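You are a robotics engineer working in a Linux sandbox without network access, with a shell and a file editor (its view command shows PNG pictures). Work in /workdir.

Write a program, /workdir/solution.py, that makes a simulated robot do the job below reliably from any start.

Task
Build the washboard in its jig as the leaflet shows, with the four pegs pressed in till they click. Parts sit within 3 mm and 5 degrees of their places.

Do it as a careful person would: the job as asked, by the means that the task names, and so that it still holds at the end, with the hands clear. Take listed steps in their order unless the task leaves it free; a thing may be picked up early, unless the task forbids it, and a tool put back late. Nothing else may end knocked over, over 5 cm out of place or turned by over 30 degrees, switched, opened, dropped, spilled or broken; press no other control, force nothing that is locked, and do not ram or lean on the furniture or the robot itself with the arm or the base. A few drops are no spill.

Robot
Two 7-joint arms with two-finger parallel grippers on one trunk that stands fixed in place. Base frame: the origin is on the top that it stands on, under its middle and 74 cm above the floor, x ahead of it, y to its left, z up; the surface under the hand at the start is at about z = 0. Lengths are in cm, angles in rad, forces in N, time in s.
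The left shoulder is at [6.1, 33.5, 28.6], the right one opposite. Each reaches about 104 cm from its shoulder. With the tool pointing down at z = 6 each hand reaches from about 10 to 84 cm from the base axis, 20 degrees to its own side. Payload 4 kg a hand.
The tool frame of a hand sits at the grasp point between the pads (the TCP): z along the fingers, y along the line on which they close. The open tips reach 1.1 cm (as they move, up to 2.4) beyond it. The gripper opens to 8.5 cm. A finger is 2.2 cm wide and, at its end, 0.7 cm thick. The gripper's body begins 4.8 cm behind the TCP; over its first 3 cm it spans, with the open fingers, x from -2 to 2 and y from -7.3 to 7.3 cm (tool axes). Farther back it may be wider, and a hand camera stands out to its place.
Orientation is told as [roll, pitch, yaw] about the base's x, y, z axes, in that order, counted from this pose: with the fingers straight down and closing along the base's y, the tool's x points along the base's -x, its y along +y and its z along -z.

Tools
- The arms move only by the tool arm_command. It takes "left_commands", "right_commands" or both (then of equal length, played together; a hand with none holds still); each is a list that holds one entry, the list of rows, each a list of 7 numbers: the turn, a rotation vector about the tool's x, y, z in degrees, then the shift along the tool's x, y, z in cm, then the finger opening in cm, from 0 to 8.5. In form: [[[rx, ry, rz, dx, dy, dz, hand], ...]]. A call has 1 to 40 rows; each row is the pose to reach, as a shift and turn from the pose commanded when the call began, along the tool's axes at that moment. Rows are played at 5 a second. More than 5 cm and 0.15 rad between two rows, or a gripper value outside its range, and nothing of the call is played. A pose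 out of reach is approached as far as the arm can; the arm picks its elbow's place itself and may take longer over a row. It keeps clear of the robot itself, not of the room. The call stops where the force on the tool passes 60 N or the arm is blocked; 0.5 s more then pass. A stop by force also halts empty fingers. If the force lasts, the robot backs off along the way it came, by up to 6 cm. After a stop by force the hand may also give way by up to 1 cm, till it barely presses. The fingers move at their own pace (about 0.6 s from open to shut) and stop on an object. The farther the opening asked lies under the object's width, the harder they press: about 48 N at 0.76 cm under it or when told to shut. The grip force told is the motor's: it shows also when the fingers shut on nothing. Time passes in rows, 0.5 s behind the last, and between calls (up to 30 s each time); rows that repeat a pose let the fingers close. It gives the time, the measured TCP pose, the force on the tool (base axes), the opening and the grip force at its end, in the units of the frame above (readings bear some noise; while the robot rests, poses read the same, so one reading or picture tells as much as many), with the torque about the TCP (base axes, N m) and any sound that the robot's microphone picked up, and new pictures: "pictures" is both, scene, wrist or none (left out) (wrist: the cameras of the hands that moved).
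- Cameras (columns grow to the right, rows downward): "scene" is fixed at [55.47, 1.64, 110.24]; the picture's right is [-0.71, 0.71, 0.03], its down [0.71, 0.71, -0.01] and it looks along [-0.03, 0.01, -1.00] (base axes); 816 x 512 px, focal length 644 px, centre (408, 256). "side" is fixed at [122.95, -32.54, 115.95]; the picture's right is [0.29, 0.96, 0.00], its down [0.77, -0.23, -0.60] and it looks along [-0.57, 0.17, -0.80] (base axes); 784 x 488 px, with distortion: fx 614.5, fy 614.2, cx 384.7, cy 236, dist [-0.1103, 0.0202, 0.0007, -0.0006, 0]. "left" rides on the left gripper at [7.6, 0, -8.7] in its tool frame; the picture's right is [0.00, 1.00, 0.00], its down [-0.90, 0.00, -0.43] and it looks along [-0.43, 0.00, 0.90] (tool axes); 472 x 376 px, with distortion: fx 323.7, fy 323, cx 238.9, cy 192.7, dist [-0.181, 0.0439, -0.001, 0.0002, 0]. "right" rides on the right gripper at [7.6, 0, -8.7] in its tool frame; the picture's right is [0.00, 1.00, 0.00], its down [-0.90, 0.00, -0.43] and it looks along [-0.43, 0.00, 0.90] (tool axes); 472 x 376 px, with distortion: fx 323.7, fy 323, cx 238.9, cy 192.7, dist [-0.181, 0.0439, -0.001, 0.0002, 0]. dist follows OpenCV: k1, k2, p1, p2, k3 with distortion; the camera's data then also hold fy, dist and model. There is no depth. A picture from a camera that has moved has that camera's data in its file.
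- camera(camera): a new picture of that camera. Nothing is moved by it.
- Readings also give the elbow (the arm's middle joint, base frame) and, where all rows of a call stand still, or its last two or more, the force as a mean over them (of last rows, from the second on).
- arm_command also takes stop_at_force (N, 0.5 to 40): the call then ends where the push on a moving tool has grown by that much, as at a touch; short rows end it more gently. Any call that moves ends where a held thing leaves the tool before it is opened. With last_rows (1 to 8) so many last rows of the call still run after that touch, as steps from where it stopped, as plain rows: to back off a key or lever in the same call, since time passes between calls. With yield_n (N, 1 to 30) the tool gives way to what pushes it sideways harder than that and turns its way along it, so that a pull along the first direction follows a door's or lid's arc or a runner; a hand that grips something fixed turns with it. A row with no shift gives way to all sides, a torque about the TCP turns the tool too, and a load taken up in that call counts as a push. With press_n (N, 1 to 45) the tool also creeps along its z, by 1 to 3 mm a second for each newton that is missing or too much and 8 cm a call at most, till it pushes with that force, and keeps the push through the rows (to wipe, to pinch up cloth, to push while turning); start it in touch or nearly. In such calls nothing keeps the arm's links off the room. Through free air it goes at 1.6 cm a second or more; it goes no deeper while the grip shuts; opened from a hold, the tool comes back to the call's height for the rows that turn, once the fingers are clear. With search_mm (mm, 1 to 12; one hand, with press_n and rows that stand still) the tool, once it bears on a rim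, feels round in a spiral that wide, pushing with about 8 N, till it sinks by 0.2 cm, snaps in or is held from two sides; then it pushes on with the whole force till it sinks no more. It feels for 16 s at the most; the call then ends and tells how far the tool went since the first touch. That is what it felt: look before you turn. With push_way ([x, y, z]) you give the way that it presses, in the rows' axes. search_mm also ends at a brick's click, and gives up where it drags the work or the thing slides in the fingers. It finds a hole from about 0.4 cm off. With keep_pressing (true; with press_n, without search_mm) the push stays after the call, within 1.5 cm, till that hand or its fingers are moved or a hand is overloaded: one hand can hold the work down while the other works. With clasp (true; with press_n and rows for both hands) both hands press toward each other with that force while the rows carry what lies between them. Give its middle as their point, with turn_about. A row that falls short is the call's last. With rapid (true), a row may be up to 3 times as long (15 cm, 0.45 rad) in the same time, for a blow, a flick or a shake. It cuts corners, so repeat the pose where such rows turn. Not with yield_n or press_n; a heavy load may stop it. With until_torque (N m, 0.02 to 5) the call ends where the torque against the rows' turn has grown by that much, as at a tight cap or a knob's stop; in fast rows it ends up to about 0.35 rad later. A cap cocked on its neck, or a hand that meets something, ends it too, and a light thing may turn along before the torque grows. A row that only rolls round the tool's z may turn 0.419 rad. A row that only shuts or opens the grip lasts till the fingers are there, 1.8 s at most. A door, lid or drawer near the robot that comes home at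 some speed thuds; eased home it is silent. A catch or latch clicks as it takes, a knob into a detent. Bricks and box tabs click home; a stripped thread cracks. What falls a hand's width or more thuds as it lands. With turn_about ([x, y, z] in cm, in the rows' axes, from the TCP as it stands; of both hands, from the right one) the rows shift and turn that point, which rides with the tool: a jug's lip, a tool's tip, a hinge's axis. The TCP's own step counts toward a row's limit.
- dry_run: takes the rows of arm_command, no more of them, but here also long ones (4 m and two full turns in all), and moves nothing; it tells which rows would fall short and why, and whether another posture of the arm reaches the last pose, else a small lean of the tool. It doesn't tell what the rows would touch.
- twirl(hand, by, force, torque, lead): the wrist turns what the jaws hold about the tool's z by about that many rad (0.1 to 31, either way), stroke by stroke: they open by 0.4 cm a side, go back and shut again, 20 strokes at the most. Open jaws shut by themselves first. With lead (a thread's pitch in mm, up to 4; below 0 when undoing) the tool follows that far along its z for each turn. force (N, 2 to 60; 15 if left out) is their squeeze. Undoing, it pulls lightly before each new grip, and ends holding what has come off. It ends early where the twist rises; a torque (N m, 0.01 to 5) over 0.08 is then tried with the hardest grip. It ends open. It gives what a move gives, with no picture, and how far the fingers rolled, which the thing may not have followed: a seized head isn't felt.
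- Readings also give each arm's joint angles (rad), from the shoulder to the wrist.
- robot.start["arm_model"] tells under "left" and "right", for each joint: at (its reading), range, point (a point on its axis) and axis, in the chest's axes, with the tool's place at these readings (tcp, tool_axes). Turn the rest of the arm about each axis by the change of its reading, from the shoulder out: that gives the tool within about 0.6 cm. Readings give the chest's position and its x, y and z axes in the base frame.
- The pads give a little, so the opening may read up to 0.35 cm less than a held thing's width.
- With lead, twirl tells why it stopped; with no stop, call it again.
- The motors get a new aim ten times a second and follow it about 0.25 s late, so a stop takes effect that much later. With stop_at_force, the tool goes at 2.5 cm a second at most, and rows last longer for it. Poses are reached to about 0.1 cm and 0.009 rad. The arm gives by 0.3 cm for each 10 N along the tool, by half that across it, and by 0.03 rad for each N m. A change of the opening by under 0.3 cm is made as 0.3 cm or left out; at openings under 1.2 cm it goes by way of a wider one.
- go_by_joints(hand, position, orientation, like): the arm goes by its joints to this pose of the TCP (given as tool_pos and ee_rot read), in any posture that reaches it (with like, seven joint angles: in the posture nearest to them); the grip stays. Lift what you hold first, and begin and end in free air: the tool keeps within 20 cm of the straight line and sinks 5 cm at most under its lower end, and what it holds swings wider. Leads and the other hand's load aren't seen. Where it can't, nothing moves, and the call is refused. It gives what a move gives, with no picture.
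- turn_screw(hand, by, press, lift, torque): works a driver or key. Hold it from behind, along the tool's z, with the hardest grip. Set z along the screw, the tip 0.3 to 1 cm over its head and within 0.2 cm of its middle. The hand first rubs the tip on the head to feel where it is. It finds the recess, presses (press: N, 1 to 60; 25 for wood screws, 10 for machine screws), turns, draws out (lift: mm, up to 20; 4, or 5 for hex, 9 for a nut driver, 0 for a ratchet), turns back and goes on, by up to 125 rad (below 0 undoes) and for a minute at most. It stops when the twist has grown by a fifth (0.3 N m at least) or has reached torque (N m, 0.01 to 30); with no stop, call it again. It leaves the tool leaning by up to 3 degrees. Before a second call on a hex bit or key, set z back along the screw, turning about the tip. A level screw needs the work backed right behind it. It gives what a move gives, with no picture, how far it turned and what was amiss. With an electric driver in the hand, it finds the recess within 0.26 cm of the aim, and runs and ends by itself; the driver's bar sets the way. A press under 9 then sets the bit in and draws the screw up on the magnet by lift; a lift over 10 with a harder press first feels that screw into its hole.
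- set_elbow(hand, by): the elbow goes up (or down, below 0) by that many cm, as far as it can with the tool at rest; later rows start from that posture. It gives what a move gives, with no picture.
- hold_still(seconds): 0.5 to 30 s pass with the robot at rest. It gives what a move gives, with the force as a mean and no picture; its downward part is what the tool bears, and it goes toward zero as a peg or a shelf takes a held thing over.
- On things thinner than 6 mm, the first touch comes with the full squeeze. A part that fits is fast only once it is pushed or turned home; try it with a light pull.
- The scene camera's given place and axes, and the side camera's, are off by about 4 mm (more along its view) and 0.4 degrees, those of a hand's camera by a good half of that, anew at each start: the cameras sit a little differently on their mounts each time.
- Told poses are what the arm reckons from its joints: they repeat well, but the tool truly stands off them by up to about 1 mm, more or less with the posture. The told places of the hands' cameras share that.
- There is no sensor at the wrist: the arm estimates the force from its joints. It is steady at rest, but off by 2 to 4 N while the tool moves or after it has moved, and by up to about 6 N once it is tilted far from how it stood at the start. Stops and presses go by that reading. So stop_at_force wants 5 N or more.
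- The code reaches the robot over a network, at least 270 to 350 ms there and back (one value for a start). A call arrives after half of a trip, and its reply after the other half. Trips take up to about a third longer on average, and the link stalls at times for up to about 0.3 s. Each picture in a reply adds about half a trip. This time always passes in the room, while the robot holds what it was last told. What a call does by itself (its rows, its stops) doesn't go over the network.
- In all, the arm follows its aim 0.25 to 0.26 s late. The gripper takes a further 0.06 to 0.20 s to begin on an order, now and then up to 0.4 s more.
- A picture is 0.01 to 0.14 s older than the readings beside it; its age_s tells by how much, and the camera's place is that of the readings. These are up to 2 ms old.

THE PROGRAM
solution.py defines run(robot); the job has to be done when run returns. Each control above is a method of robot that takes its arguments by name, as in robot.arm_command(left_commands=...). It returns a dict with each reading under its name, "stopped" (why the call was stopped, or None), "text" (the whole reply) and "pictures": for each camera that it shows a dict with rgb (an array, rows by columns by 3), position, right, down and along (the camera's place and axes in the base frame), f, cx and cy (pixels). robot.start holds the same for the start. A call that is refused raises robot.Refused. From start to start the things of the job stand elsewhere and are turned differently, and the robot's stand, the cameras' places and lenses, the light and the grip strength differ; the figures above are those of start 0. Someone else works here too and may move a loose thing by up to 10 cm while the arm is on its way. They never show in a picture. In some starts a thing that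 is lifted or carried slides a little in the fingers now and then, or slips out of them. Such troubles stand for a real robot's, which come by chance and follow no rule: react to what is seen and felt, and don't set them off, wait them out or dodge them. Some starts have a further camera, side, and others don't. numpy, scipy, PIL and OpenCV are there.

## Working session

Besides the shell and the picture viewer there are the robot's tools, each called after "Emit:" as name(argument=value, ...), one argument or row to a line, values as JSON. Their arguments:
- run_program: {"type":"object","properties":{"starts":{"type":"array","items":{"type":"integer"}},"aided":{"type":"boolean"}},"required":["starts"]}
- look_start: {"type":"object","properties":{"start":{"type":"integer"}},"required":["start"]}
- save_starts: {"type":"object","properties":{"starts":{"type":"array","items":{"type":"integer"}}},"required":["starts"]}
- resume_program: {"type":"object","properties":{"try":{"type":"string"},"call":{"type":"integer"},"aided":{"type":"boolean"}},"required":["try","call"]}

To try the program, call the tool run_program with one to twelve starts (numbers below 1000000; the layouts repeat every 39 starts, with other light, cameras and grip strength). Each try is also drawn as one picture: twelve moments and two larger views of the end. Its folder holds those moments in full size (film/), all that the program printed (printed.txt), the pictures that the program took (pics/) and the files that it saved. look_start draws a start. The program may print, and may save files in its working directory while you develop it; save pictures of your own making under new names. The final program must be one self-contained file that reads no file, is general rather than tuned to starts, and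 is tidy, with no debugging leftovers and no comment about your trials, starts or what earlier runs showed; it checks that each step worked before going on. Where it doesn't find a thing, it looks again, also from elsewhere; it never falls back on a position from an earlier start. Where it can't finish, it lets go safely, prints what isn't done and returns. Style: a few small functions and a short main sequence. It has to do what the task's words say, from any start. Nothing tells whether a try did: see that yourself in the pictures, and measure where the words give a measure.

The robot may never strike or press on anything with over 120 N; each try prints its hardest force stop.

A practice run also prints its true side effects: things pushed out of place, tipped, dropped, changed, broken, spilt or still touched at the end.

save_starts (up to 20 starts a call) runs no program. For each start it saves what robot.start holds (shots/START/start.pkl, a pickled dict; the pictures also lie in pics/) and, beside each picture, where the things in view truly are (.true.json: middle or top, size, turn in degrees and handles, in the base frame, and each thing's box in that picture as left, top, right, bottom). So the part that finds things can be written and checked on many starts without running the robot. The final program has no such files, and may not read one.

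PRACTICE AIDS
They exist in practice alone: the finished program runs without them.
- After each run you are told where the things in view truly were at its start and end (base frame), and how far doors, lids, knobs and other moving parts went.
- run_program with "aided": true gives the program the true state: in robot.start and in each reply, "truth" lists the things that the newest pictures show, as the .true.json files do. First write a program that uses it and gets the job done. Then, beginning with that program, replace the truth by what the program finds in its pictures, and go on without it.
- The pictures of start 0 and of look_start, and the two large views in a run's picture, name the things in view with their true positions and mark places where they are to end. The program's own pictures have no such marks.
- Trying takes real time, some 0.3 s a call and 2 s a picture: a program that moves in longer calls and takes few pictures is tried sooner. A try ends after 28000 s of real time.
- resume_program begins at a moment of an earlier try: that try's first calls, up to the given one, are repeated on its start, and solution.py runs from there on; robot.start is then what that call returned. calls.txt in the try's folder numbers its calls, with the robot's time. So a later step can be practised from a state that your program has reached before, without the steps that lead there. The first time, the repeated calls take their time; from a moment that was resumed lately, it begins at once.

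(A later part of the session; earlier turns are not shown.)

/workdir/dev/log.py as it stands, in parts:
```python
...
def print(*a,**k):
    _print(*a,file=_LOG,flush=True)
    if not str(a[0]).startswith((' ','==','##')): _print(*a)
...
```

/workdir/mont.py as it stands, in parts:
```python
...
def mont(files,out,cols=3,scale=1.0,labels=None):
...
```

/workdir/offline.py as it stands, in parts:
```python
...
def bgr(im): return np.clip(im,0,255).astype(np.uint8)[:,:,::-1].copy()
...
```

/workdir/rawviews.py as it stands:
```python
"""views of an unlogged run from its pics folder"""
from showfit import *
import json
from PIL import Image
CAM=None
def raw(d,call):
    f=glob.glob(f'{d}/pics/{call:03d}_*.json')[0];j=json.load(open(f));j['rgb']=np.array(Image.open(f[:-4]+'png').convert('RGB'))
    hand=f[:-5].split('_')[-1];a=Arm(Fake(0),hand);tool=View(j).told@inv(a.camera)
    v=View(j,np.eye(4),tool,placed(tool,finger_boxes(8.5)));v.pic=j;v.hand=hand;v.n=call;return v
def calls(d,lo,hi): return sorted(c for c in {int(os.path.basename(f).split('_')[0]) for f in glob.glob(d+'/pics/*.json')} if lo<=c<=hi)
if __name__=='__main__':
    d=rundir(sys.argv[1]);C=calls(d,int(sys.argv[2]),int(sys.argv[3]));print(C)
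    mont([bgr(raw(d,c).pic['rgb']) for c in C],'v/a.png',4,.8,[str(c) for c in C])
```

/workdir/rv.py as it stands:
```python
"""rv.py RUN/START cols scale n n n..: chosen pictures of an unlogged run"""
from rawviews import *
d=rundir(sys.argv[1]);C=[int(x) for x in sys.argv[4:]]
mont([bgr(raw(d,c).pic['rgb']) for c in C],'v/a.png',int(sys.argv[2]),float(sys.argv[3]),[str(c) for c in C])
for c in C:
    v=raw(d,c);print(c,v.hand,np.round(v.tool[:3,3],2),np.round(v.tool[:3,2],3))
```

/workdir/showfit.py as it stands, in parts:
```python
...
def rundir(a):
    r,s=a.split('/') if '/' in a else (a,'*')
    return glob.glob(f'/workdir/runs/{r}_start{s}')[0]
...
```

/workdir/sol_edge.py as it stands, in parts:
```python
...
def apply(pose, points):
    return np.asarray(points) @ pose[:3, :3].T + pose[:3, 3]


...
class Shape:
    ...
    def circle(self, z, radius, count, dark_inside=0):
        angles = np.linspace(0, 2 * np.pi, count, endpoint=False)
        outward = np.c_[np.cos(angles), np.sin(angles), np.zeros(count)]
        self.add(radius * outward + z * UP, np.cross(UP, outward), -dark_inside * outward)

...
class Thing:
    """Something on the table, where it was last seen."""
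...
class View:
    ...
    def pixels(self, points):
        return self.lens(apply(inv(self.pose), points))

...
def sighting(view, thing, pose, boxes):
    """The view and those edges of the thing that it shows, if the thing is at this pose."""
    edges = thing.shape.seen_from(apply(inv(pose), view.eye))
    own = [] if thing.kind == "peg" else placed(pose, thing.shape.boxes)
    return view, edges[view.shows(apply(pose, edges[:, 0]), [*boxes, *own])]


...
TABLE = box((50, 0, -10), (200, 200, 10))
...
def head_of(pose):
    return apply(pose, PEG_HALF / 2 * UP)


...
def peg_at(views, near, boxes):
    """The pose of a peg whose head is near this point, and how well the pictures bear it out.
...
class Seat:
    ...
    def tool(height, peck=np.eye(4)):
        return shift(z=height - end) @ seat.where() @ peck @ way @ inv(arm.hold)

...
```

View /workdir/v/b.png

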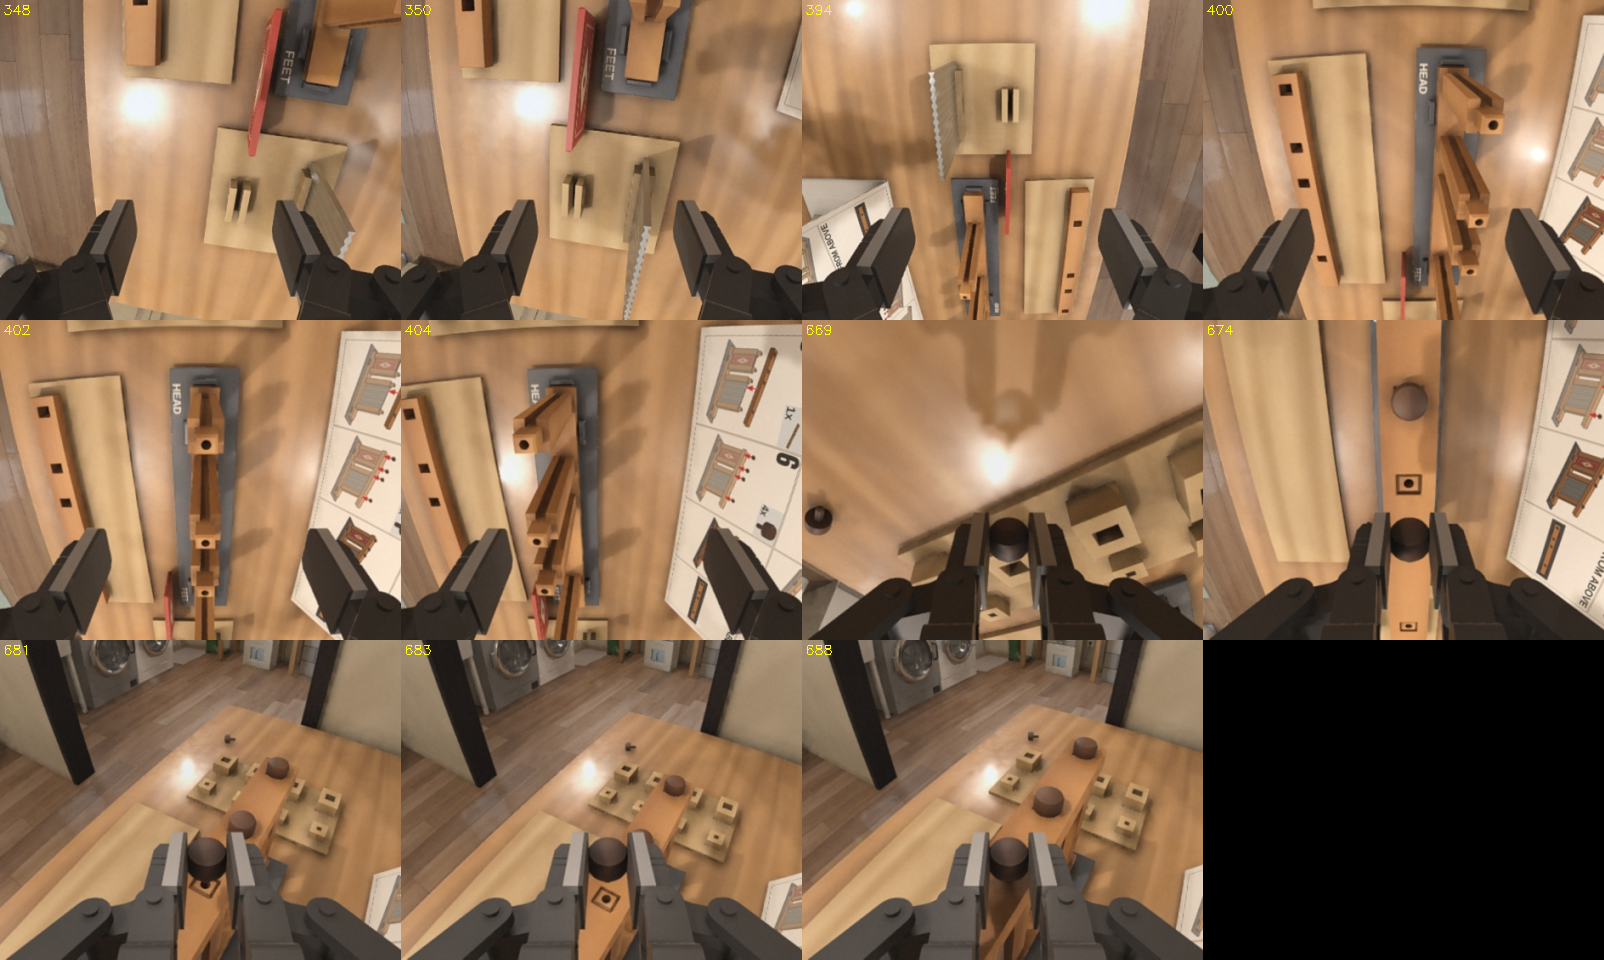

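View /workdir/v/c.png

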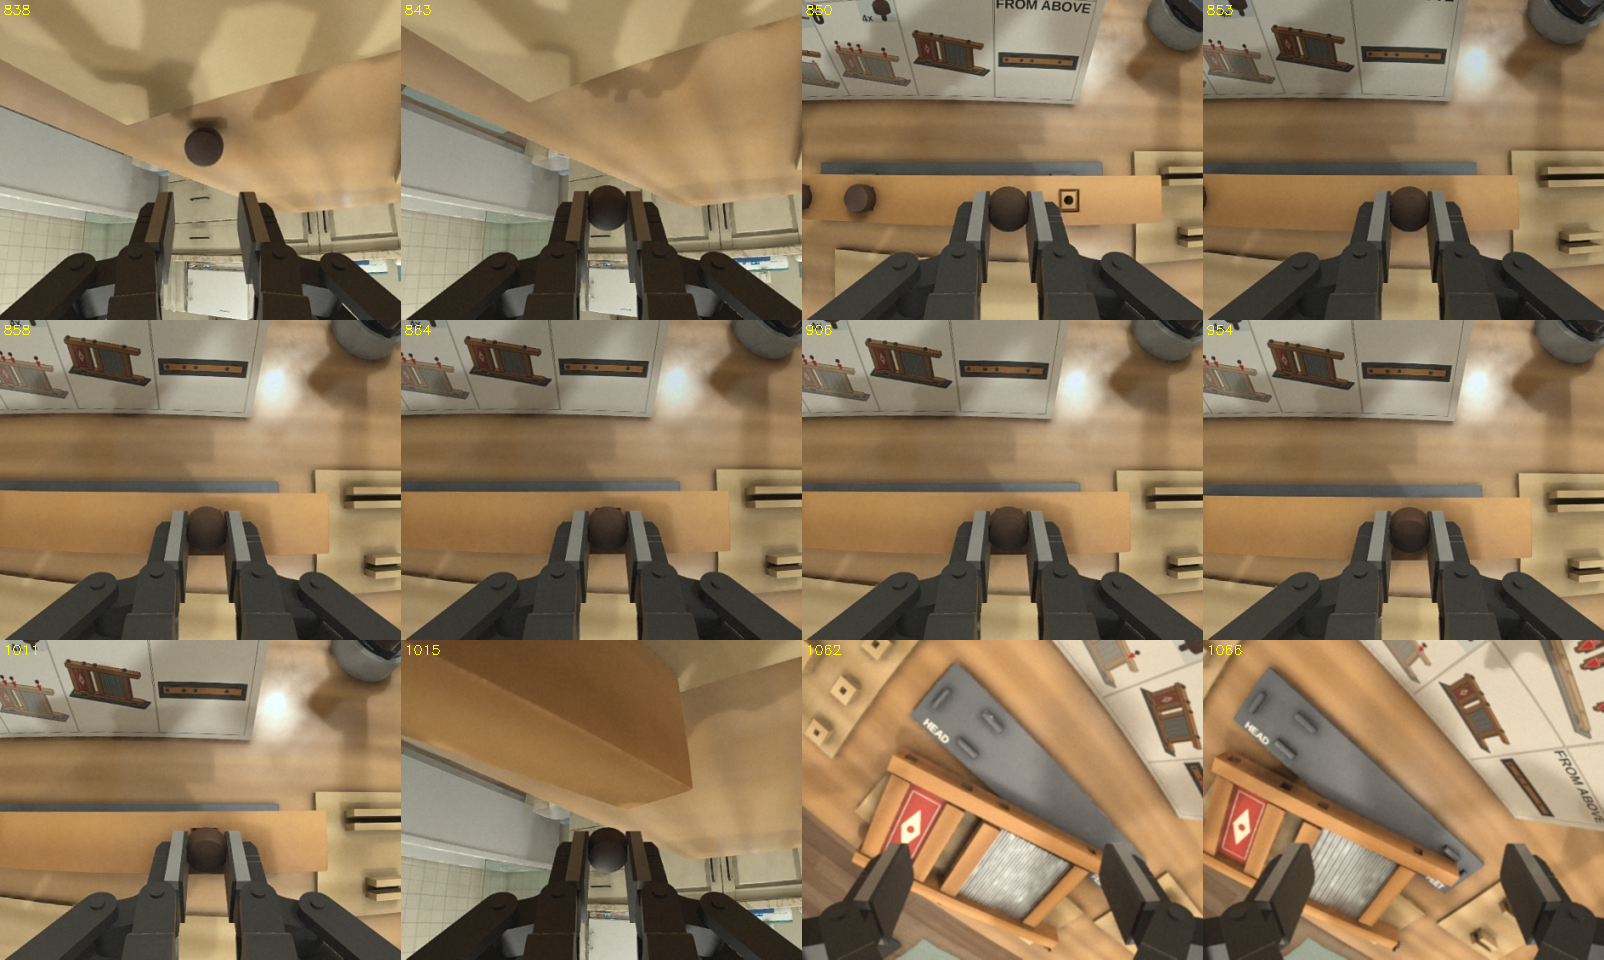

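```bash
cd /workdir && cat src/50_find.py; sed -n '/^def refit/,$p' src/30_camera.py
```

```text
# ---------------------------------------------------------------- finding things

TABLE = box((50, 0, -10), (200, 200, 10))
WHOLE_TABLE = (45, -5), (40, 50)                # its middle and half its size
CELL = 1 / 3                                    # of the maps that things are looked for in
DARK, BRIGHT, RED, PALE = (-1, 0, 0), (1, 0, 0), (1, -1, 0), (-1, 1, 0)   # weights of log red, green and blue
GREY, PLUM = (-1, 0, 1), (1, -2, 1)
PEG_TINT = PLUM, 0.12                           # and by how much a peg has more of it than what is around it


def ring(inner, outer, z, counts, x=0.0, y=0.0):
    """Pairs of points, one on an inner and one on an outer rectangle."""
    pairs = []
    for side in (-1, 1):
        pairs += [((x + k, y + side * inner[1], z), (x + k, y + side * outer[1], z))
                  for k in np.linspace(-inner[0], inner[0], counts[0] + 2)[1:-1]]
        pairs += [((x + side * inner[0], y + k, z), (x + side * outer[0], y + k, z))
                  for k in np.linspace(-inner[1], inner[1], counts[1] + 2)[1:-1]]
    return pairs


def cue(tint, contrast, share, *pairs):
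    """In each pair of points the first has more of the tint, by about the contrast, in this share of the views."""
    return tint, contrast, share, np.concatenate(pairs).astype(float)


def tray_look(least, half_x, half_y, counts):
    rim = ring((half_x - 0.6, half_y - 0.6), (half_x + 0.6, half_y + 0.6), 0.6, counts)
    return Look(least, [0], 120, [cue(PALE, 0.1, 0.5, rim)])


def lying_look(tint, contrast, pairs, lie):
    return Look(0.36, pairs[0][0][2] + UNDER, 72, [cue(tint, contrast, 0.5, pairs)], lie)


# How a thing looks from above: the least merit of a find, the heights and the number of headings to try,
# the cues, and the thing's pose in the level frame that the cues are given in.
Look = namedtuple("Look", "least heights headings cues lie", defaults=[np.eye(4)])
UNDER = np.array([0, 0.9, 2, 3.2])              # how high what a fallen part lies on may be
LABELS = [((x, 3, 1), (x, -3, 1)) for x in (-16.8, -16, -15.2, -14.4, 14.8, 15.6, 16.4, 17.2)]
SHEET = [ring((19.5, 0), (23, 6), z, (count, 1), y=z / 2 - 9.4) for z, count in ((8, 0), (16, 0), (24, 6))]
LEG_CUES = [cue(DARK, 0.9, 0.5, *(ring((0.2, 0.25), (1.15, 1.2), 1, (1, 1), x) for x in MORTISES))]
EDGE_CUES = [cue(RED, 0.12, 0.5, ring((16.4, 0.5), (18.2, 2.2), 1.6, (12, 2)))]
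RAIL_CUES = [cue(DARK, 0.7, 0.6, ring((0, 0), (0.55, 0.55), RAIL_END, (1, 1))),
             cue(RED, 0.15, 0.9, *(ring((0.3, 0.3), (2.6, 2.6), z, (1, 1)) for z in (-4.4, 0.6, 5.6)))]
HEAD_CUES = [cue(*tint, 0.6, ring((0.5, 0.5), (1.5, 1.5), 0, (3, 3))) for tint in ((DARK, 0.35), PEG_TINT)]
BOARD_CUES = [cue(RED, 0.4, 0.5, *(ring((2.4, 0), (3.8, 2.5), z, (3, 1)) for z in (-2.3, 1.7, 5.7)))]
PANEL_CUES = [cue(GREY, 0.3, 0.8, *(ring((5.5, 0), (7, 2.5), z, (4, 1)) for z in (-2.3, 1.7, 5.7)))]
LAID_OUT = {
    "jig": Look(0.25, [0], 180, [cue(DARK, 0.5, 0.5, ring((18.2, 3.2), (19.8, 4.8), 0.5, (10, 4)), LABELS)]),
    "leaflet": Look(0.15, [0], 90, [cue(GREY, 0.4, 0.8, ring((19.5, 8.2), (22.5, 11.2), 0, (8, 4)), *SHEET)]),
    "leg": Look(0.4, [1.8], 240, LEG_CUES),
    "rail": Look(0.22, [9.4], 1, RAIL_CUES),
    "head board": Look(0.25, [7.3], 72, BOARD_CUES),
    "ribbed panel": Look(0.18, [7.3], 72, PANEL_CUES),
    "rail tray": tray_look(0.18, 6.5, 12, (6, 10)),
    "leg tray": tray_look(0.15, 18.5, 6, (14, 5)),
    "panel tray": tray_look(0.18, 7.5, 8.5, (7, 8)),
}
FALLEN = {
    "leg": [Look(0.36, 1 + UNDER, 240, LEG_CUES), Look(0.4, 1.6 + UNDER, 240, EDGE_CUES, ON_EDGE)],
    "rail": [Look(0.22, RAIL_END + UNDER, 1, RAIL_CUES),
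             lying_look(BRIGHT, 0.2, ring((7, 0.8), (7.2, 1.7), 1.2, (8, 0)), turn(y=np.pi / 2)),
             lying_look(DARK, 0.4, ring((7, 0), (7, 0.8), 1.2, (8, 0)), turn(y=np.pi / 2))],     # with a groove on top
    "head board": [lying_look(RED, 0.4, ring((2.3, 5.8), (3.7, 7.2), 0.3, (3, 6)), turn(x=np.pi / 2))],
    "ribbed panel": [lying_look(GREY, 0.4, ring((5.3, 5.6), (6.9, 7.3), 0.3, (5, 5)), turn(x=np.pi / 2))],
    "peg": [Look(0.3, [0.8, 1.7, 2.9], 1, HEAD_CUES, shift(z=-PEG_HALF / 2))],
}
PEG_ON_TOP = FALLEN["peg"][0]._replace(heights=[19])


def tint_map(views, tinted, points, share):
    """The tint that a share of the views has at a grid of points; NaN where none shows them."""
    layers = np.sort([sample(image, view.pixels(points)) for view, image in zip(views, tinted)], axis=0)
    rank = np.maximum(np.isfinite(layers).sum(0, keepdims=True) - 1, 0) * (1 - share)
    return np.mean([np.take_along_axis(layers, k.astype(int), 0)[0] for k in (rank, rank + 0.5)], axis=0)


def scan(views, look, middle, half, masks, count):
    """For each height of a look: the poses in a rectangle of the table that best have it, with scores from 0 to 1."""
    yaws = np.arange(look.headings) * 2 * np.pi / look.headings
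    corner, (rows, columns) = np.subtract(middle[:2], half), (int(2 * size / CELL) for size in half)
    tints = [[view.tinted(tint, masks) / contrast for view in views] for tint, contrast, _, _ in look.cues]
    for height in look.heights:
        scores = np.zeros((len(yaws), rows, columns), np.float32)
        for tinted, (_, _, share, pairs) in zip(tints, look.cues):
            margin = int(norm(pairs[..., :2], axis=-1).max() / CELL) + 2
            ground = corner + CELL * (np.dstack(np.indices((rows + 2 * margin, columns + 2 * margin))) - margin)
            for z in np.unique(pairs[..., 2]):
                plane = tint_map(views, tinted, np.dstack([ground, np.full(ground.shape[:2], height + z)]), share)
                in_plane = pairs[pairs[:, 0, 2] == z]
                for yaw, score in zip(yaws, scores):
                    for ends in np.rint(apply(turn(z=yaw), in_plane)[..., :2] / CELL).astype(int) + margin:
                        more, less = (plane[i:i + rows, j:j + columns] for i, j in ends)
                        score += np.fmin(np.fmax(more - less, 0), 1) / (len(pairs) * len(look.cues))
        best = scores.max(0)
        peaks = np.argwhere(best == cv2.dilate(best, np.ones((9, 9))))
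        for i, j in peaks[np.argsort(-best[tuple(peaks.T)])[:count]]:
            pose = level(*corner + CELL * np.array([i, j]), height, yaws[scores[:, i, j].argmax()])
            yield pose @ look.lie, best[i, j]


SWAYS = [shift(y=y + 6.5 * lean) @ turn(lean, 0, yaw)
         for y, lean, yaw in product((-1.2, 0, 1.2), (-0.04, 0.04), (-0.15, 0, 0.15))]
RIBS = [shift(count * RIB) for count in (-2, -1, 1, 2)]
TILTS = [turn(*0.2 * axis) for axis in (*np.eye(3), *-np.eye(3))]
CHANGES = {   # by kind, and whether it has fallen: the changes of a pose that a fit does not find by itself
    ("leaflet", False): [shift(y=y) for y in (-1.5, 1.5)],
    ("leg", False): [shift(z=-0.8), *(shift(z=-0.3) @ turn(roll) for roll in (-0.25, 0.25))],
    ("rail", False): [turn(z=k * np.pi / 6) for k in range(1, 6)],
    ("head board", False): SWAYS,
    ("ribbed panel", False): SWAYS + RIBS,
    ("leg", True): [*TILTS, turn(y=-0.1), turn(y=0.1), shift(z=-0.8), shift(z=0.8)],
    ("rail", True): [*TILTS, shift(z=-1.5), shift(z=1.5), *(turn(z=k * np.pi / 6) for k in range(1, 6))],
    ("head board", True): [*TILTS, shift(y=-0.8), shift(y=0.8)],
    ("ribbed panel", True): [*TILTS, shift(y=-0.8), shift(y=0.8), turn(y=np.pi / 2), *RIBS],
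}


def best_fit(views, thing, boxes):
    """The best fit near the thing's last pose, or near those that its likely changes lead to."""
    changes = [np.eye(4), *CHANGES.get((thing.kind, thing.fallen), [])]
    best = thing.pose, 0.0
    for _ in range(3):
        start = best[0]
        fits = [fit(views, Thing(thing.kind, start @ change), thing.spread, boxes) for change in changes]
        best = best_of([best, *fits])
        if best[1] < 0.15 or (distance(best[0], start) < 0.3 and angle_between(best[0], start) < 0.1):
            break
    return best


def apart(a, b):
    return norm((a.pose - b.pose)[:3, 3] * [1, 1, 0.5]) > 1.6


def credit(thing, boxes, slack):
    """1 for a thing that may lie where it is; less if it would be in the air, or sunk into the table or the boxes."""
    if not thing.fallen:
        return 1
    if thing.kind == "peg":
        return 1 if 0.2 < gaps(head_of(thing.pose)[None, None], 0, [TABLE, *boxes], 4)[0] < 3 else 0.5
    points = box_points(thing.boxes(), 1)
    here, lower = gaps(np.array([points, points - slack * UP]), 0, [TABLE, *boxes])
    return 1 if here > -slack and lower < min(0, here - 0.1) else 0.6


def surest(rated, count):
    """So many of the things with the highest ratings, no two in one place; each entry begins with rating and thing."""
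    kept = []
    for entry in sorted(rated, key=lambda entry: -entry[0]):
        if len(kept) < count and all(apart(entry[1], other[1]) for other in kept):
            kept.append(entry)
    return kept


def confirm(views, guesses, known, count):
    """So many of the guesses, the surest first, as far as the edges in the pictures bear them out.

    A guess is a rating, a thing, and its score in units of the least merit. Pegs are too small for
    this: they are taken on their score.
    """
    finds = []
    for rating, thing, score in sorted(guesses, key=lambda guess: -guess[0]):
        if score > 1 and (len(finds) < count or rating > finds[-1][0]):
            thing.pose, support = (thing.pose, 1) if thing.kind == "peg" else best_fit(views, thing, known)
            support *= credit(thing, known, 0.6)
            if score * support > 1:
                finds = surest([*finds, (rating * support, thing)], count)
    return [thing for _, thing in finds]


def head_of(pose):
    return apply(pose, PEG_HALF / 2 * UP)


def peg_pose(head, slant, yaw):
    return frame(head) @ turn(z=yaw) @ turn(y=slant) @ shift(z=-PEG_HALF / 2)


def at_rest(pose, boxes):
    """A peg's pose set plumb or level if it nearly is, and with its head on what is under it.

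    Of a plumb peg the pictures show only the head: if that is high, the peg stands on its shank.
    """
    head, slant = head_of(pose), np.arccos(np.clip(pose[2, 2], -1, 1))
    column = head * [1, 1, 0] + np.arange(0, head[2], 0.02)[:, None] * UP
    ground = column[gaps(column[:, None], 0, boxes) < 0, 2].max(initial=0)
    if min(slant, np.pi - slant) < 0.3:
        slant = np.pi * (max(ground, head[2] - PEG_HALF / 2) < 1.9)
    elif abs(slant - np.pi / 2) < 0.08:
        slant = np.pi / 2
    radii, heights = np.array([Peg.radii[3:], Peg.heights[3:]])
    resting = ground + np.max(radii * np.sin(slant) - (heights - PEG_HALF / 2) * np.cos(slant))
    head[2] = resting if abs(resting - head[2]) < 0.7 else head[2]
    return peg_pose(head, slant, np.arctan2(pose[1, 2], pose[0, 2]))


def stands_out(views, thing, boxes):
    """How much of the thing's outline is clearly darker inside than outside, from 0 to 1."""
    steps = [np.zeros(30)]
    for view, edges in (sighting(view, thing, thing.pose, boxes) for view in views):
        if len(edges):
            pixels, _, normals, darker = drawn_edges(view, edges, inv(view.pose) @ thing.pose)
            inside, outside = sample(view.rgb[..., 0], np.array([pixels + by * darker * normals for by in (2.5, -2.5)]))
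            steps.append(np.clip((outside - inside) / CLEAR, -1, 1))
    return np.concatenate(steps).mean()


def peg_at(views, near, boxes):
    """The pose of a peg whose head is near this point, and how well the pictures bear it out.

    Its colour tells it from its shadow; its edges then give the exact place.
    """
    def resting(pictures, pose, freedom, reaches):
        spread = freedom * np.array([0.4, 0.4, 0.4, 0.2, 0.2, 0.001])
        pose = at_rest(fit(pictures, Thing("peg", pose), spread, boxes, reaches=reaches, play=0.05)[0], boxes)
        spread = freedom * np.array([0.4, 0.4, 0.001, 0.001, 0.001, 0.15])
        return fit(pictures, Thing("peg", pose), spread, boxes, frame(head_of(pose)), reaches=reaches[-3:], play=0.05)

    def rated(pose):
        pose, support = resting(views, pose, 0.3, (2.5, 2, 2))
        peg = Thing("peg", pose, True)
        return pose, (0.7 * stands_out(plum, peg, boxes) + 0.3 * support) * credit(peg, boxes, 0)

    plum = [view.in_tint(*PEG_TINT) for view in views]
    slants = [(slant, k * 2 * np.pi / count) for slant, count in ((0, 1), (np.pi, 1), (np.pi / 2, 12), (2.2, 8))
              for k in range(count)]
    look = Look(0, np.maximum(near[2] + np.array([-1, 0, 1]), 0.6), 1, HEAD_CUES)
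    starts = [peg_pose(spot[:3, 3], *way) for spot, _ in scan(views, look, near, (2.5, 2.5), [], 1) for way in slants]
    best = best_of([rated(resting(plum, start, 1, (8, 5, 3, 2, 2))[0]) for start in starts])
    for _ in range(2):
        best = best_of([best, *(rated(frame(0.2 * way[:3, 0]) @ best[0]) for way in AROUND[::4])])
    return best


def refit(views, thing, spread, boxes, pivot=None, starts=()):
    """Like fit, but it looks farther off only if the pictures do not clearly show the thing near its last pose."""
    fits = [fit(views, thing, np.divide(spread, 3), boxes, pivot, reaches=(2.5, 2, 2))]
    if fits[0][1] < 0.65:
        fits += [fit(views, thing, spread, boxes, pivot, np.array(start, float)) for start in (np.zeros(6), *starts)]
    pose, support = best_of(fits)
    return (pose, support) if support > fits[0][1] + 0.1 else fits[0]


def calibrate(arm, views, things):
    """Find how the hand's camera sits, from its own finger pads and from things that several views show."""
    def poses(numbers):
        return [thing.pose @ twist(six) for thing, six in zip(things, numbers[6:].reshape(-1, 6))]

    def in_cameras(numbers):
        mount, moved = twist(numbers[:6]), poses(numbers)
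        return [inv(arm.camera @ mount), *(inv(view.told @ mount) @ moved[k] for view, k in pairs)]

    pads = View(arm.robot.start["pictures"][arm.hand]), PADS.edges
    boxes = [one for thing in things for one in thing.boxes()]
    spread = np.concatenate([[0.25] * 3, [0.005] * 3, *(thing.spread for thing in things)])
    numbers = np.r_[untwist(arm.mount), np.zeros(6 * len(things))]
    pairs = list(product(views, range(len(things))))
    for reaches in ((5, 3), (2, 2)) if things else ((16, 12, 8, 4, 2, 2),):
        seen = {(view, k): sighting(view, things[k], poses(numbers)[k], boxes) for view, k in pairs}
        pairs = [pair for pair in pairs if len(seen[pair][1]) >= 12]
        numbers, _ = align([pads, *(seen[pair] for pair in pairs)], in_cameras, spread, numbers, reaches)
        arm.mount = twist(numbers[:6])
        for view in views:
            view.pose = view.told @ arm.mount
```

```bash
cd /workdir && cat > pc.py <<'E'
"""pc.py RUN/START lo hi: calls (with picture numbers) between two picture numbers"""
from rawviews import *
d=rundir(sys.argv[1]);P=calls(d,1,99999);L=[l.split() for l in open(d+'/calls.txt')]
cams=[int(l[0]) for l in L if l[3]=='camera'];m=dict(zip(cams,P));lo,hi=int(sys.argv[2]),int(sys.argv[3])
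a=[c for c in cams if lo<=m.get(c,0)<=hi];t=0
for l in L:
    if a[0]<=int(l[0])<=a[-1]: print('%s:%s+%.1f%s'%(l[0],l[1],float(l[1])-t,'' if l[3]=='arm_command' else '/'+(('PIC%d'%m[int(l[0])]) if l[3]=='camera' else l[3][:3])),end=' ')
    t=float(l[1])
print()
E
export OMP_NUM_THREADS=1; python pc.py 040/205 664 707; echo; python pc.py 040/204 994 1030; echo; python pc.py 040/204 833 875; echo; python pc.py 040/201 504 523; python rv.py 040/205 4 0.85 707 713 716 733 >/dev/null; cp v/a.png v/b.png
```

```text
608:1127.9+0.4/PIC664 609:1130.6+2.7 610:1132.2+1.6 611:1132.6+0.4/PIC667 612:1135.2+2.6 613:1135.5+0.3/PIC669 614:1142.2+6.7 615:1143.3+1.1 616:1143.6+0.3/PIC672 617:1145.8+2.2 618:1146.1+0.3/PIC674 619:1148.3+2.2 620:1148.6+0.3/PIC676 621:1149.1+0.5/PIC677 622:1152.3+3.2 623:1153.9+1.6/set 624:1155.9+2.0 625:1156.3+0.4/PIC681 626:1157.8+1.5 627:1158.1+0.3/PIC683 628:1159.9+1.8 629:1161.3+1.4 630:1162.8+1.5 631:1166.2+3.4 632:1166.5+0.3/PIC688 633:1168.5+2.0 634:1170.1+1.6 635:1173.0+2.9 636:1174.8+1.8 637:1176.2+1.4 638:1177.6+1.4 639:1179.0+1.4 640:1180.5+1.5 641:1182.2+1.7 642:1185.1+2.9 643:1188.0+2.9 644:1191.0+3.0 645:1192.9+1.9 646:1194.8+1.9 647:1196.2+1.4 648:1201.2+5.0 649:1203.6+2.4 650:1204.0+0.4/PIC707 

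929:1799.2+0.5/PIC994 930:1800.8+1.6 931:1802.3+1.5 932:1803.8+1.5 933:1805.3+1.5 934:1806.9+1.6 935:1808.4+1.5 936:1809.9+1.5 937:1812.2+2.3 938:1812.7+0.5/PIC1003 939:1814.3+1.6 940:1815.8+1.5 941:1817.2+1.4 942:1818.8+1.6 943:1820.3+1.5 944:1821.8+1.5 945:1824.3+2.5 946:1824.7+0.4/PIC1011 947:1826.2+1.5 948:1829.4+3.2 949:1833.2+3.8 950:1833.6+0.4/PIC1015 951:1836.3+2.7 952:1838.2+1.9 953:1839.9+1.7 954:1842.7+2.8 955:1846.4+3.7 956:1849.3+2.9 957:1850.5+1.2/set 958:1853.1+2.6 959:1854.3+1.2/set 960:1855.8+1.5 961:1857.0+1.2/set 962:1859.3+2.3 963:1859.9+0.6/PIC1028 

771:1546.2+0.4/PIC833 772:1560.0+13.8 773:1563.1+3.1 774:1566.0+2.9 775:1568.9+2.9 776:1569.2+0.3/PIC838 777:1572.0+2.8 778:1573.9+1.9 779:1574.3+0.4/PIC841 780:1577.0+2.7 781:1577.4+0.4/PIC843 782:1582.0+4.6 783:1583.5+1.5/set 784:1586.3+2.8 785:1588.0+1.7/set 786:1588.5+0.5/PIC848 787:1591.0+2.5 788:1591.4+0.4/PIC850 789:1592.0+0.6/PIC851 790:1594.1+2.1 791:1594.5+0.4/PIC853 792:1596.3+1.8 793:1597.8+1.5 794:1600.6+2.8 795:1601.0+0.4/PIC858 796:1602.5+1.5 797:1604.1+1.6 798:1605.6+1.5 799:1607.1+1.5 800:1609.7+2.6 801:1610.1+0.4/PIC864 802:1611.7+1.6 803:1613.6+1.9 804:1614.0+0.4/PIC867 805:1616.5+2.5 806:1616.9+0.4/PIC869 807:1617.6+0.7/PIC870 808:1619.7+2.1 809:1620.1+0.4/PIC872 810:1621.8+1.7 811:1624.4+2.6 812:1624.9+0.5/PIC875 

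455:797.8+0.4/PIC504 456:799.4+1.6 457:800.8+1.4 458:802.2+1.4 459:803.6+1.4 460:807.1+3.5 461:807.4+0.3/PIC510 462:809.6+2.2 463:811.3+1.7 464:813.3+2.0 465:814.8+1.5 466:816.2+1.4 467:817.6+1.4 468:820.3+2.7 469:823.1+2.8 470:824.6+1.5 471:829.1+4.5 472:830.6+1.5/set 473:831.0+0.4/PIC523 
```

View /workdir/v/b.png

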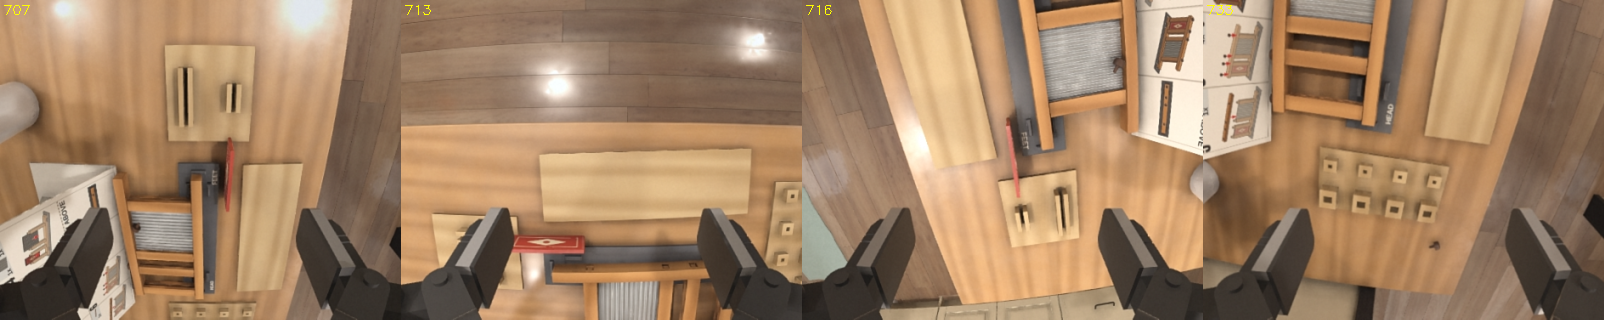

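```bash
cd /workdir && cat > t_inhand.py <<'E'
from rawviews import *
def crop(d,c,x0=179,x1=299,y0=195,y1=315,s=4):
    v=raw(rundir(d),c);im=bgr(v.pic['rgb'])[y0:y1,x0:x1];im=np.clip(im.astype(float)**.7*5.2,0,255).astype(np.uint8)
    print(d,c,'slant %.0f'%np.degrees(np.arccos(-v.tool[2,2])),'tool x z %.2f'%v.tool[2,0],np.round(v.tool[:3,3],2))
    return cv2.resize(im,None,fx=s,fy=s,interpolation=cv2.INTER_CUBIC)
L=[('040/204',841),('040/204',843),('040/204',850),('040/204',858),('040/204',1011),('040/204',1015),('040/205',667),('040/205',669),('040/205',674),('040/205',681),('040/205',683),('040/205',688)]
mont([crop(*x) for x in L],'v/a.png',4,.8,[str(x) for x in L])
E
OMP_NUM_THREADS=1 python t_inhand.py; OMP_NUM_THREADS=1 python rv.py 040/204 3 1 829 831 833 838 >/dev/null; cp v/a.png v/b.png;  OMP_NUM_THREADS=1 python t_inhand.py >/dev/null; cat showfit.py | head -40
```

```text
040/204 841 slant 46 tool x z -0.73 [39.05 24.09  2.62]
040/204 843 slant 46 tool x z -0.73 [39.07 24.11  6.61]
040/204 850 slant 31 tool x z 0.51 [38.11  0.67 24.2 ]
040/204 858 slant 31 tool x z 0.52 [35.37  3.43 20.64]
040/204 1011 slant 32 tool x z 0.53 [35.24  3.46 20.65]
040/204 1015 slant 45 tool x z -0.70 [38.72 25.51  5.43]
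040/205 667 slant 15 tool x z -0.26 [ 44.61 -37.28   2.86]
040/205 669 slant 15 tool x z -0.26 [ 44.57 -37.22   6.82]
040/205 674 slant 0 tool x z -0.00 [40.94 -0.86 24.62]
040/205 681 slant 70 tool x z 0.94 [39.52  1.28 23.2 ]
040/205 683 slant 70 tool x z 0.94 [39.55  1.27 25.17]
040/205 688 slant 72 tool x z 0.95 [39.53  1.31 20.69]
import sys,pickle,numpy as np,cv2,glob,os
from offline import *
def loadview(d,n):
    r=pickle.load(open(f'{d}/view{n:03d}.pkl','rb'));v=View(r['pic'],r['mount'],r['tool'],r['fingers']);v.pic=r['pic'];v.n=n;v.hand=r.get('hand');return v
def loadfits(d):
    F=[]
    with open(d+'/fits.pkl','rb') as f:
        while 1:
            try: x=pickle.load(f)
            except EOFError: return F
            F+=x if isinstance(x,list) else [x]
def rundir(a):
    r,s=a.split('/') if '/' in a else (a,'*')
    return glob.glob(f'/workdir/runs/{r}_start{s}')[0]
def draw(v,items,z=2,im=None,crop=None):
    if im is None: im=cv2.resize(bgr(v.pic['rgb']),None,fx=z,fy=z,interpolation=cv2.INTER_CUBIC)
    P=[]
    for th,pose,boxes in items:
        _,e=sighting(v,th,pose,boxes)
        if not len(e): continue
        uv,n,w=nearest_edges(v,e,inv(v.pose)@pose,2);p=v.pixels(apply(pose,e[:,0]));P.append(p)
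        for a,b,c in zip(p,uv,w):
            cv2.circle(im,tuple(((a+.5)*z*16-8).astype(int)),20,(0,255,0) if np.linalg.norm(a-b)<.8 and c>.2 else (255,0,255),-1,cv2.LINE_AA,4)
    if crop and P:
        P=np.concatenate(P);c=((P.min(0)+P.max(0))/2*z).astype(int);h=crop//2
        c=np.clip(c,h,np.array(im.shape[1::-1])-h);im=im[c[1]-h:c[1]+h,c[0]-h:c[0]+h]
    return im
if __name__=='__main__':
    # showfit.py zoom crop RUN/START:fit[+fit][@viewindex] ...
    z=float(sys.argv[1]);crop=int(sys.argv[2]);ims=[];L=[]
    for a in sys.argv[3:]:
        r,f=a.split(':');d=rundir(r);F=loadfits(d);f,_,vi=f.partition('@')
        fs=[F[int(k)-1] for k in f.split('+')]
        for n in ([fs[0]['views'][int(vi)]] if vi else fs[0]['views'][:3]):
            ims.append(draw(loadview(d,n),[(Thing(f['kind'],f['pose']),f['pose'],f['boxes']) for f in fs],z,crop=crop));L.append(a+' v%d'%n)
    mont(ims,'/workdir/v/a.png',min(len(ims),max(1,1560//ims[0].shape[1])),1,L)
```

View /workdir/v/a.png

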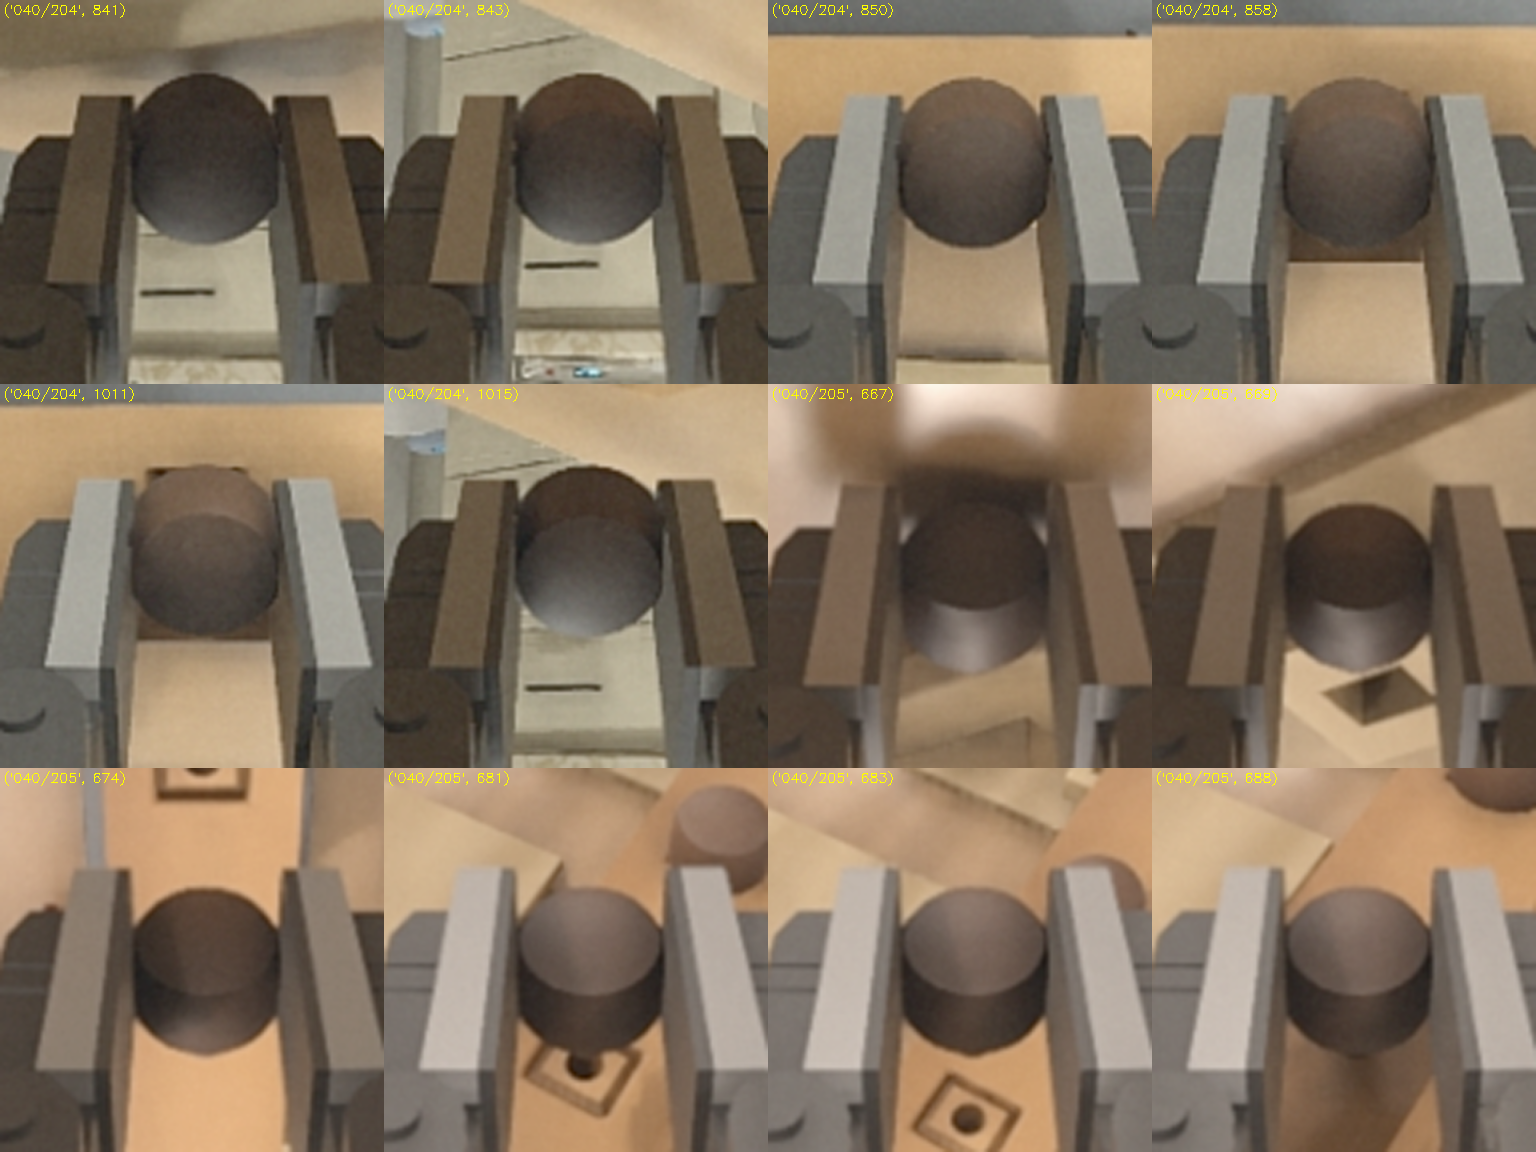

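```bash
cd /workdir && cat > t_204.py <<'E'
from rawviews import *
d=rundir('040/204')
for C,near in (((829,831,833),(39.8,24.5,1.0)),((774,776,778),(39.5,26,1.0))):
  V=[raw(d,c) for c in C]
  pose,sup=peg_at(V,np.array(near),[TABLE])
  print(C,'head',head_of(pose).round(2),'slant %.0f'%np.degrees(np.arccos(pose[2,2])),pose[:3,2].round(2),sup)
  if C[0]==829: P=pose;VV=V
ims=[]
for v in VV+[raw(d,838)]:
    p=v.pixels(head_of(P)[None])[0].astype(int);im=bgr(v.pic['rgb'])[p[1]-40:p[1]+40,p[0]-40:p[0]+40]
    im=np.clip(im.astype(float)**.7*5.2,0,255).astype(np.uint8);im=cv2.resize(im,None,fx=5,fy=5,interpolation=cv2.INTER_CUBIC)
    _,e=sighting(v,Thing('peg',P),P,[])
    for a in v.pixels(apply(P,e[:,0])): cv2.circle(im,tuple(((a-p+40+.5)*5).astype(int)),1,(0,255,0),-1)
    ims.append(im)
mont(ims,'v/a.png',4,1,['']*4)
E
OMP_NUM_THREADS=1 python t_204.py; grep -h "PLAIN\|AT " runs/03[0139]_*/log.txt | grep " pegAT\| peg.*AT " | grep -o "axis \[[^]]*\].*sup [0-9.]*" | awk '{gsub(/\[|\]/," "); print $4}' | python -c "
import sys,numpy as np,collections
print(sorted(collections.Counter(int(round(np.degrees(np.arccos(np.clip(float(x),-1,1))))) for x in sys.stdin).items()))"
```

```text
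(829, 831, 833) head [38.99 24.81  0.99] slant 84 [ 0.2  -0.98  0.1 ] 0.6141803431214474
(774, 776, 778) head [38.79 25.11  0.89] slant 131 [-0.37  0.66 -0.66] 0.5338674672059448
[(0, 84), (79, 1), (85, 1), (90, 184), (95, 2), (96, 1), (97, 2), (117, 1), (121, 1), (124, 1), (125, 1), (126, 1), (128, 1), (180, 14)]
```

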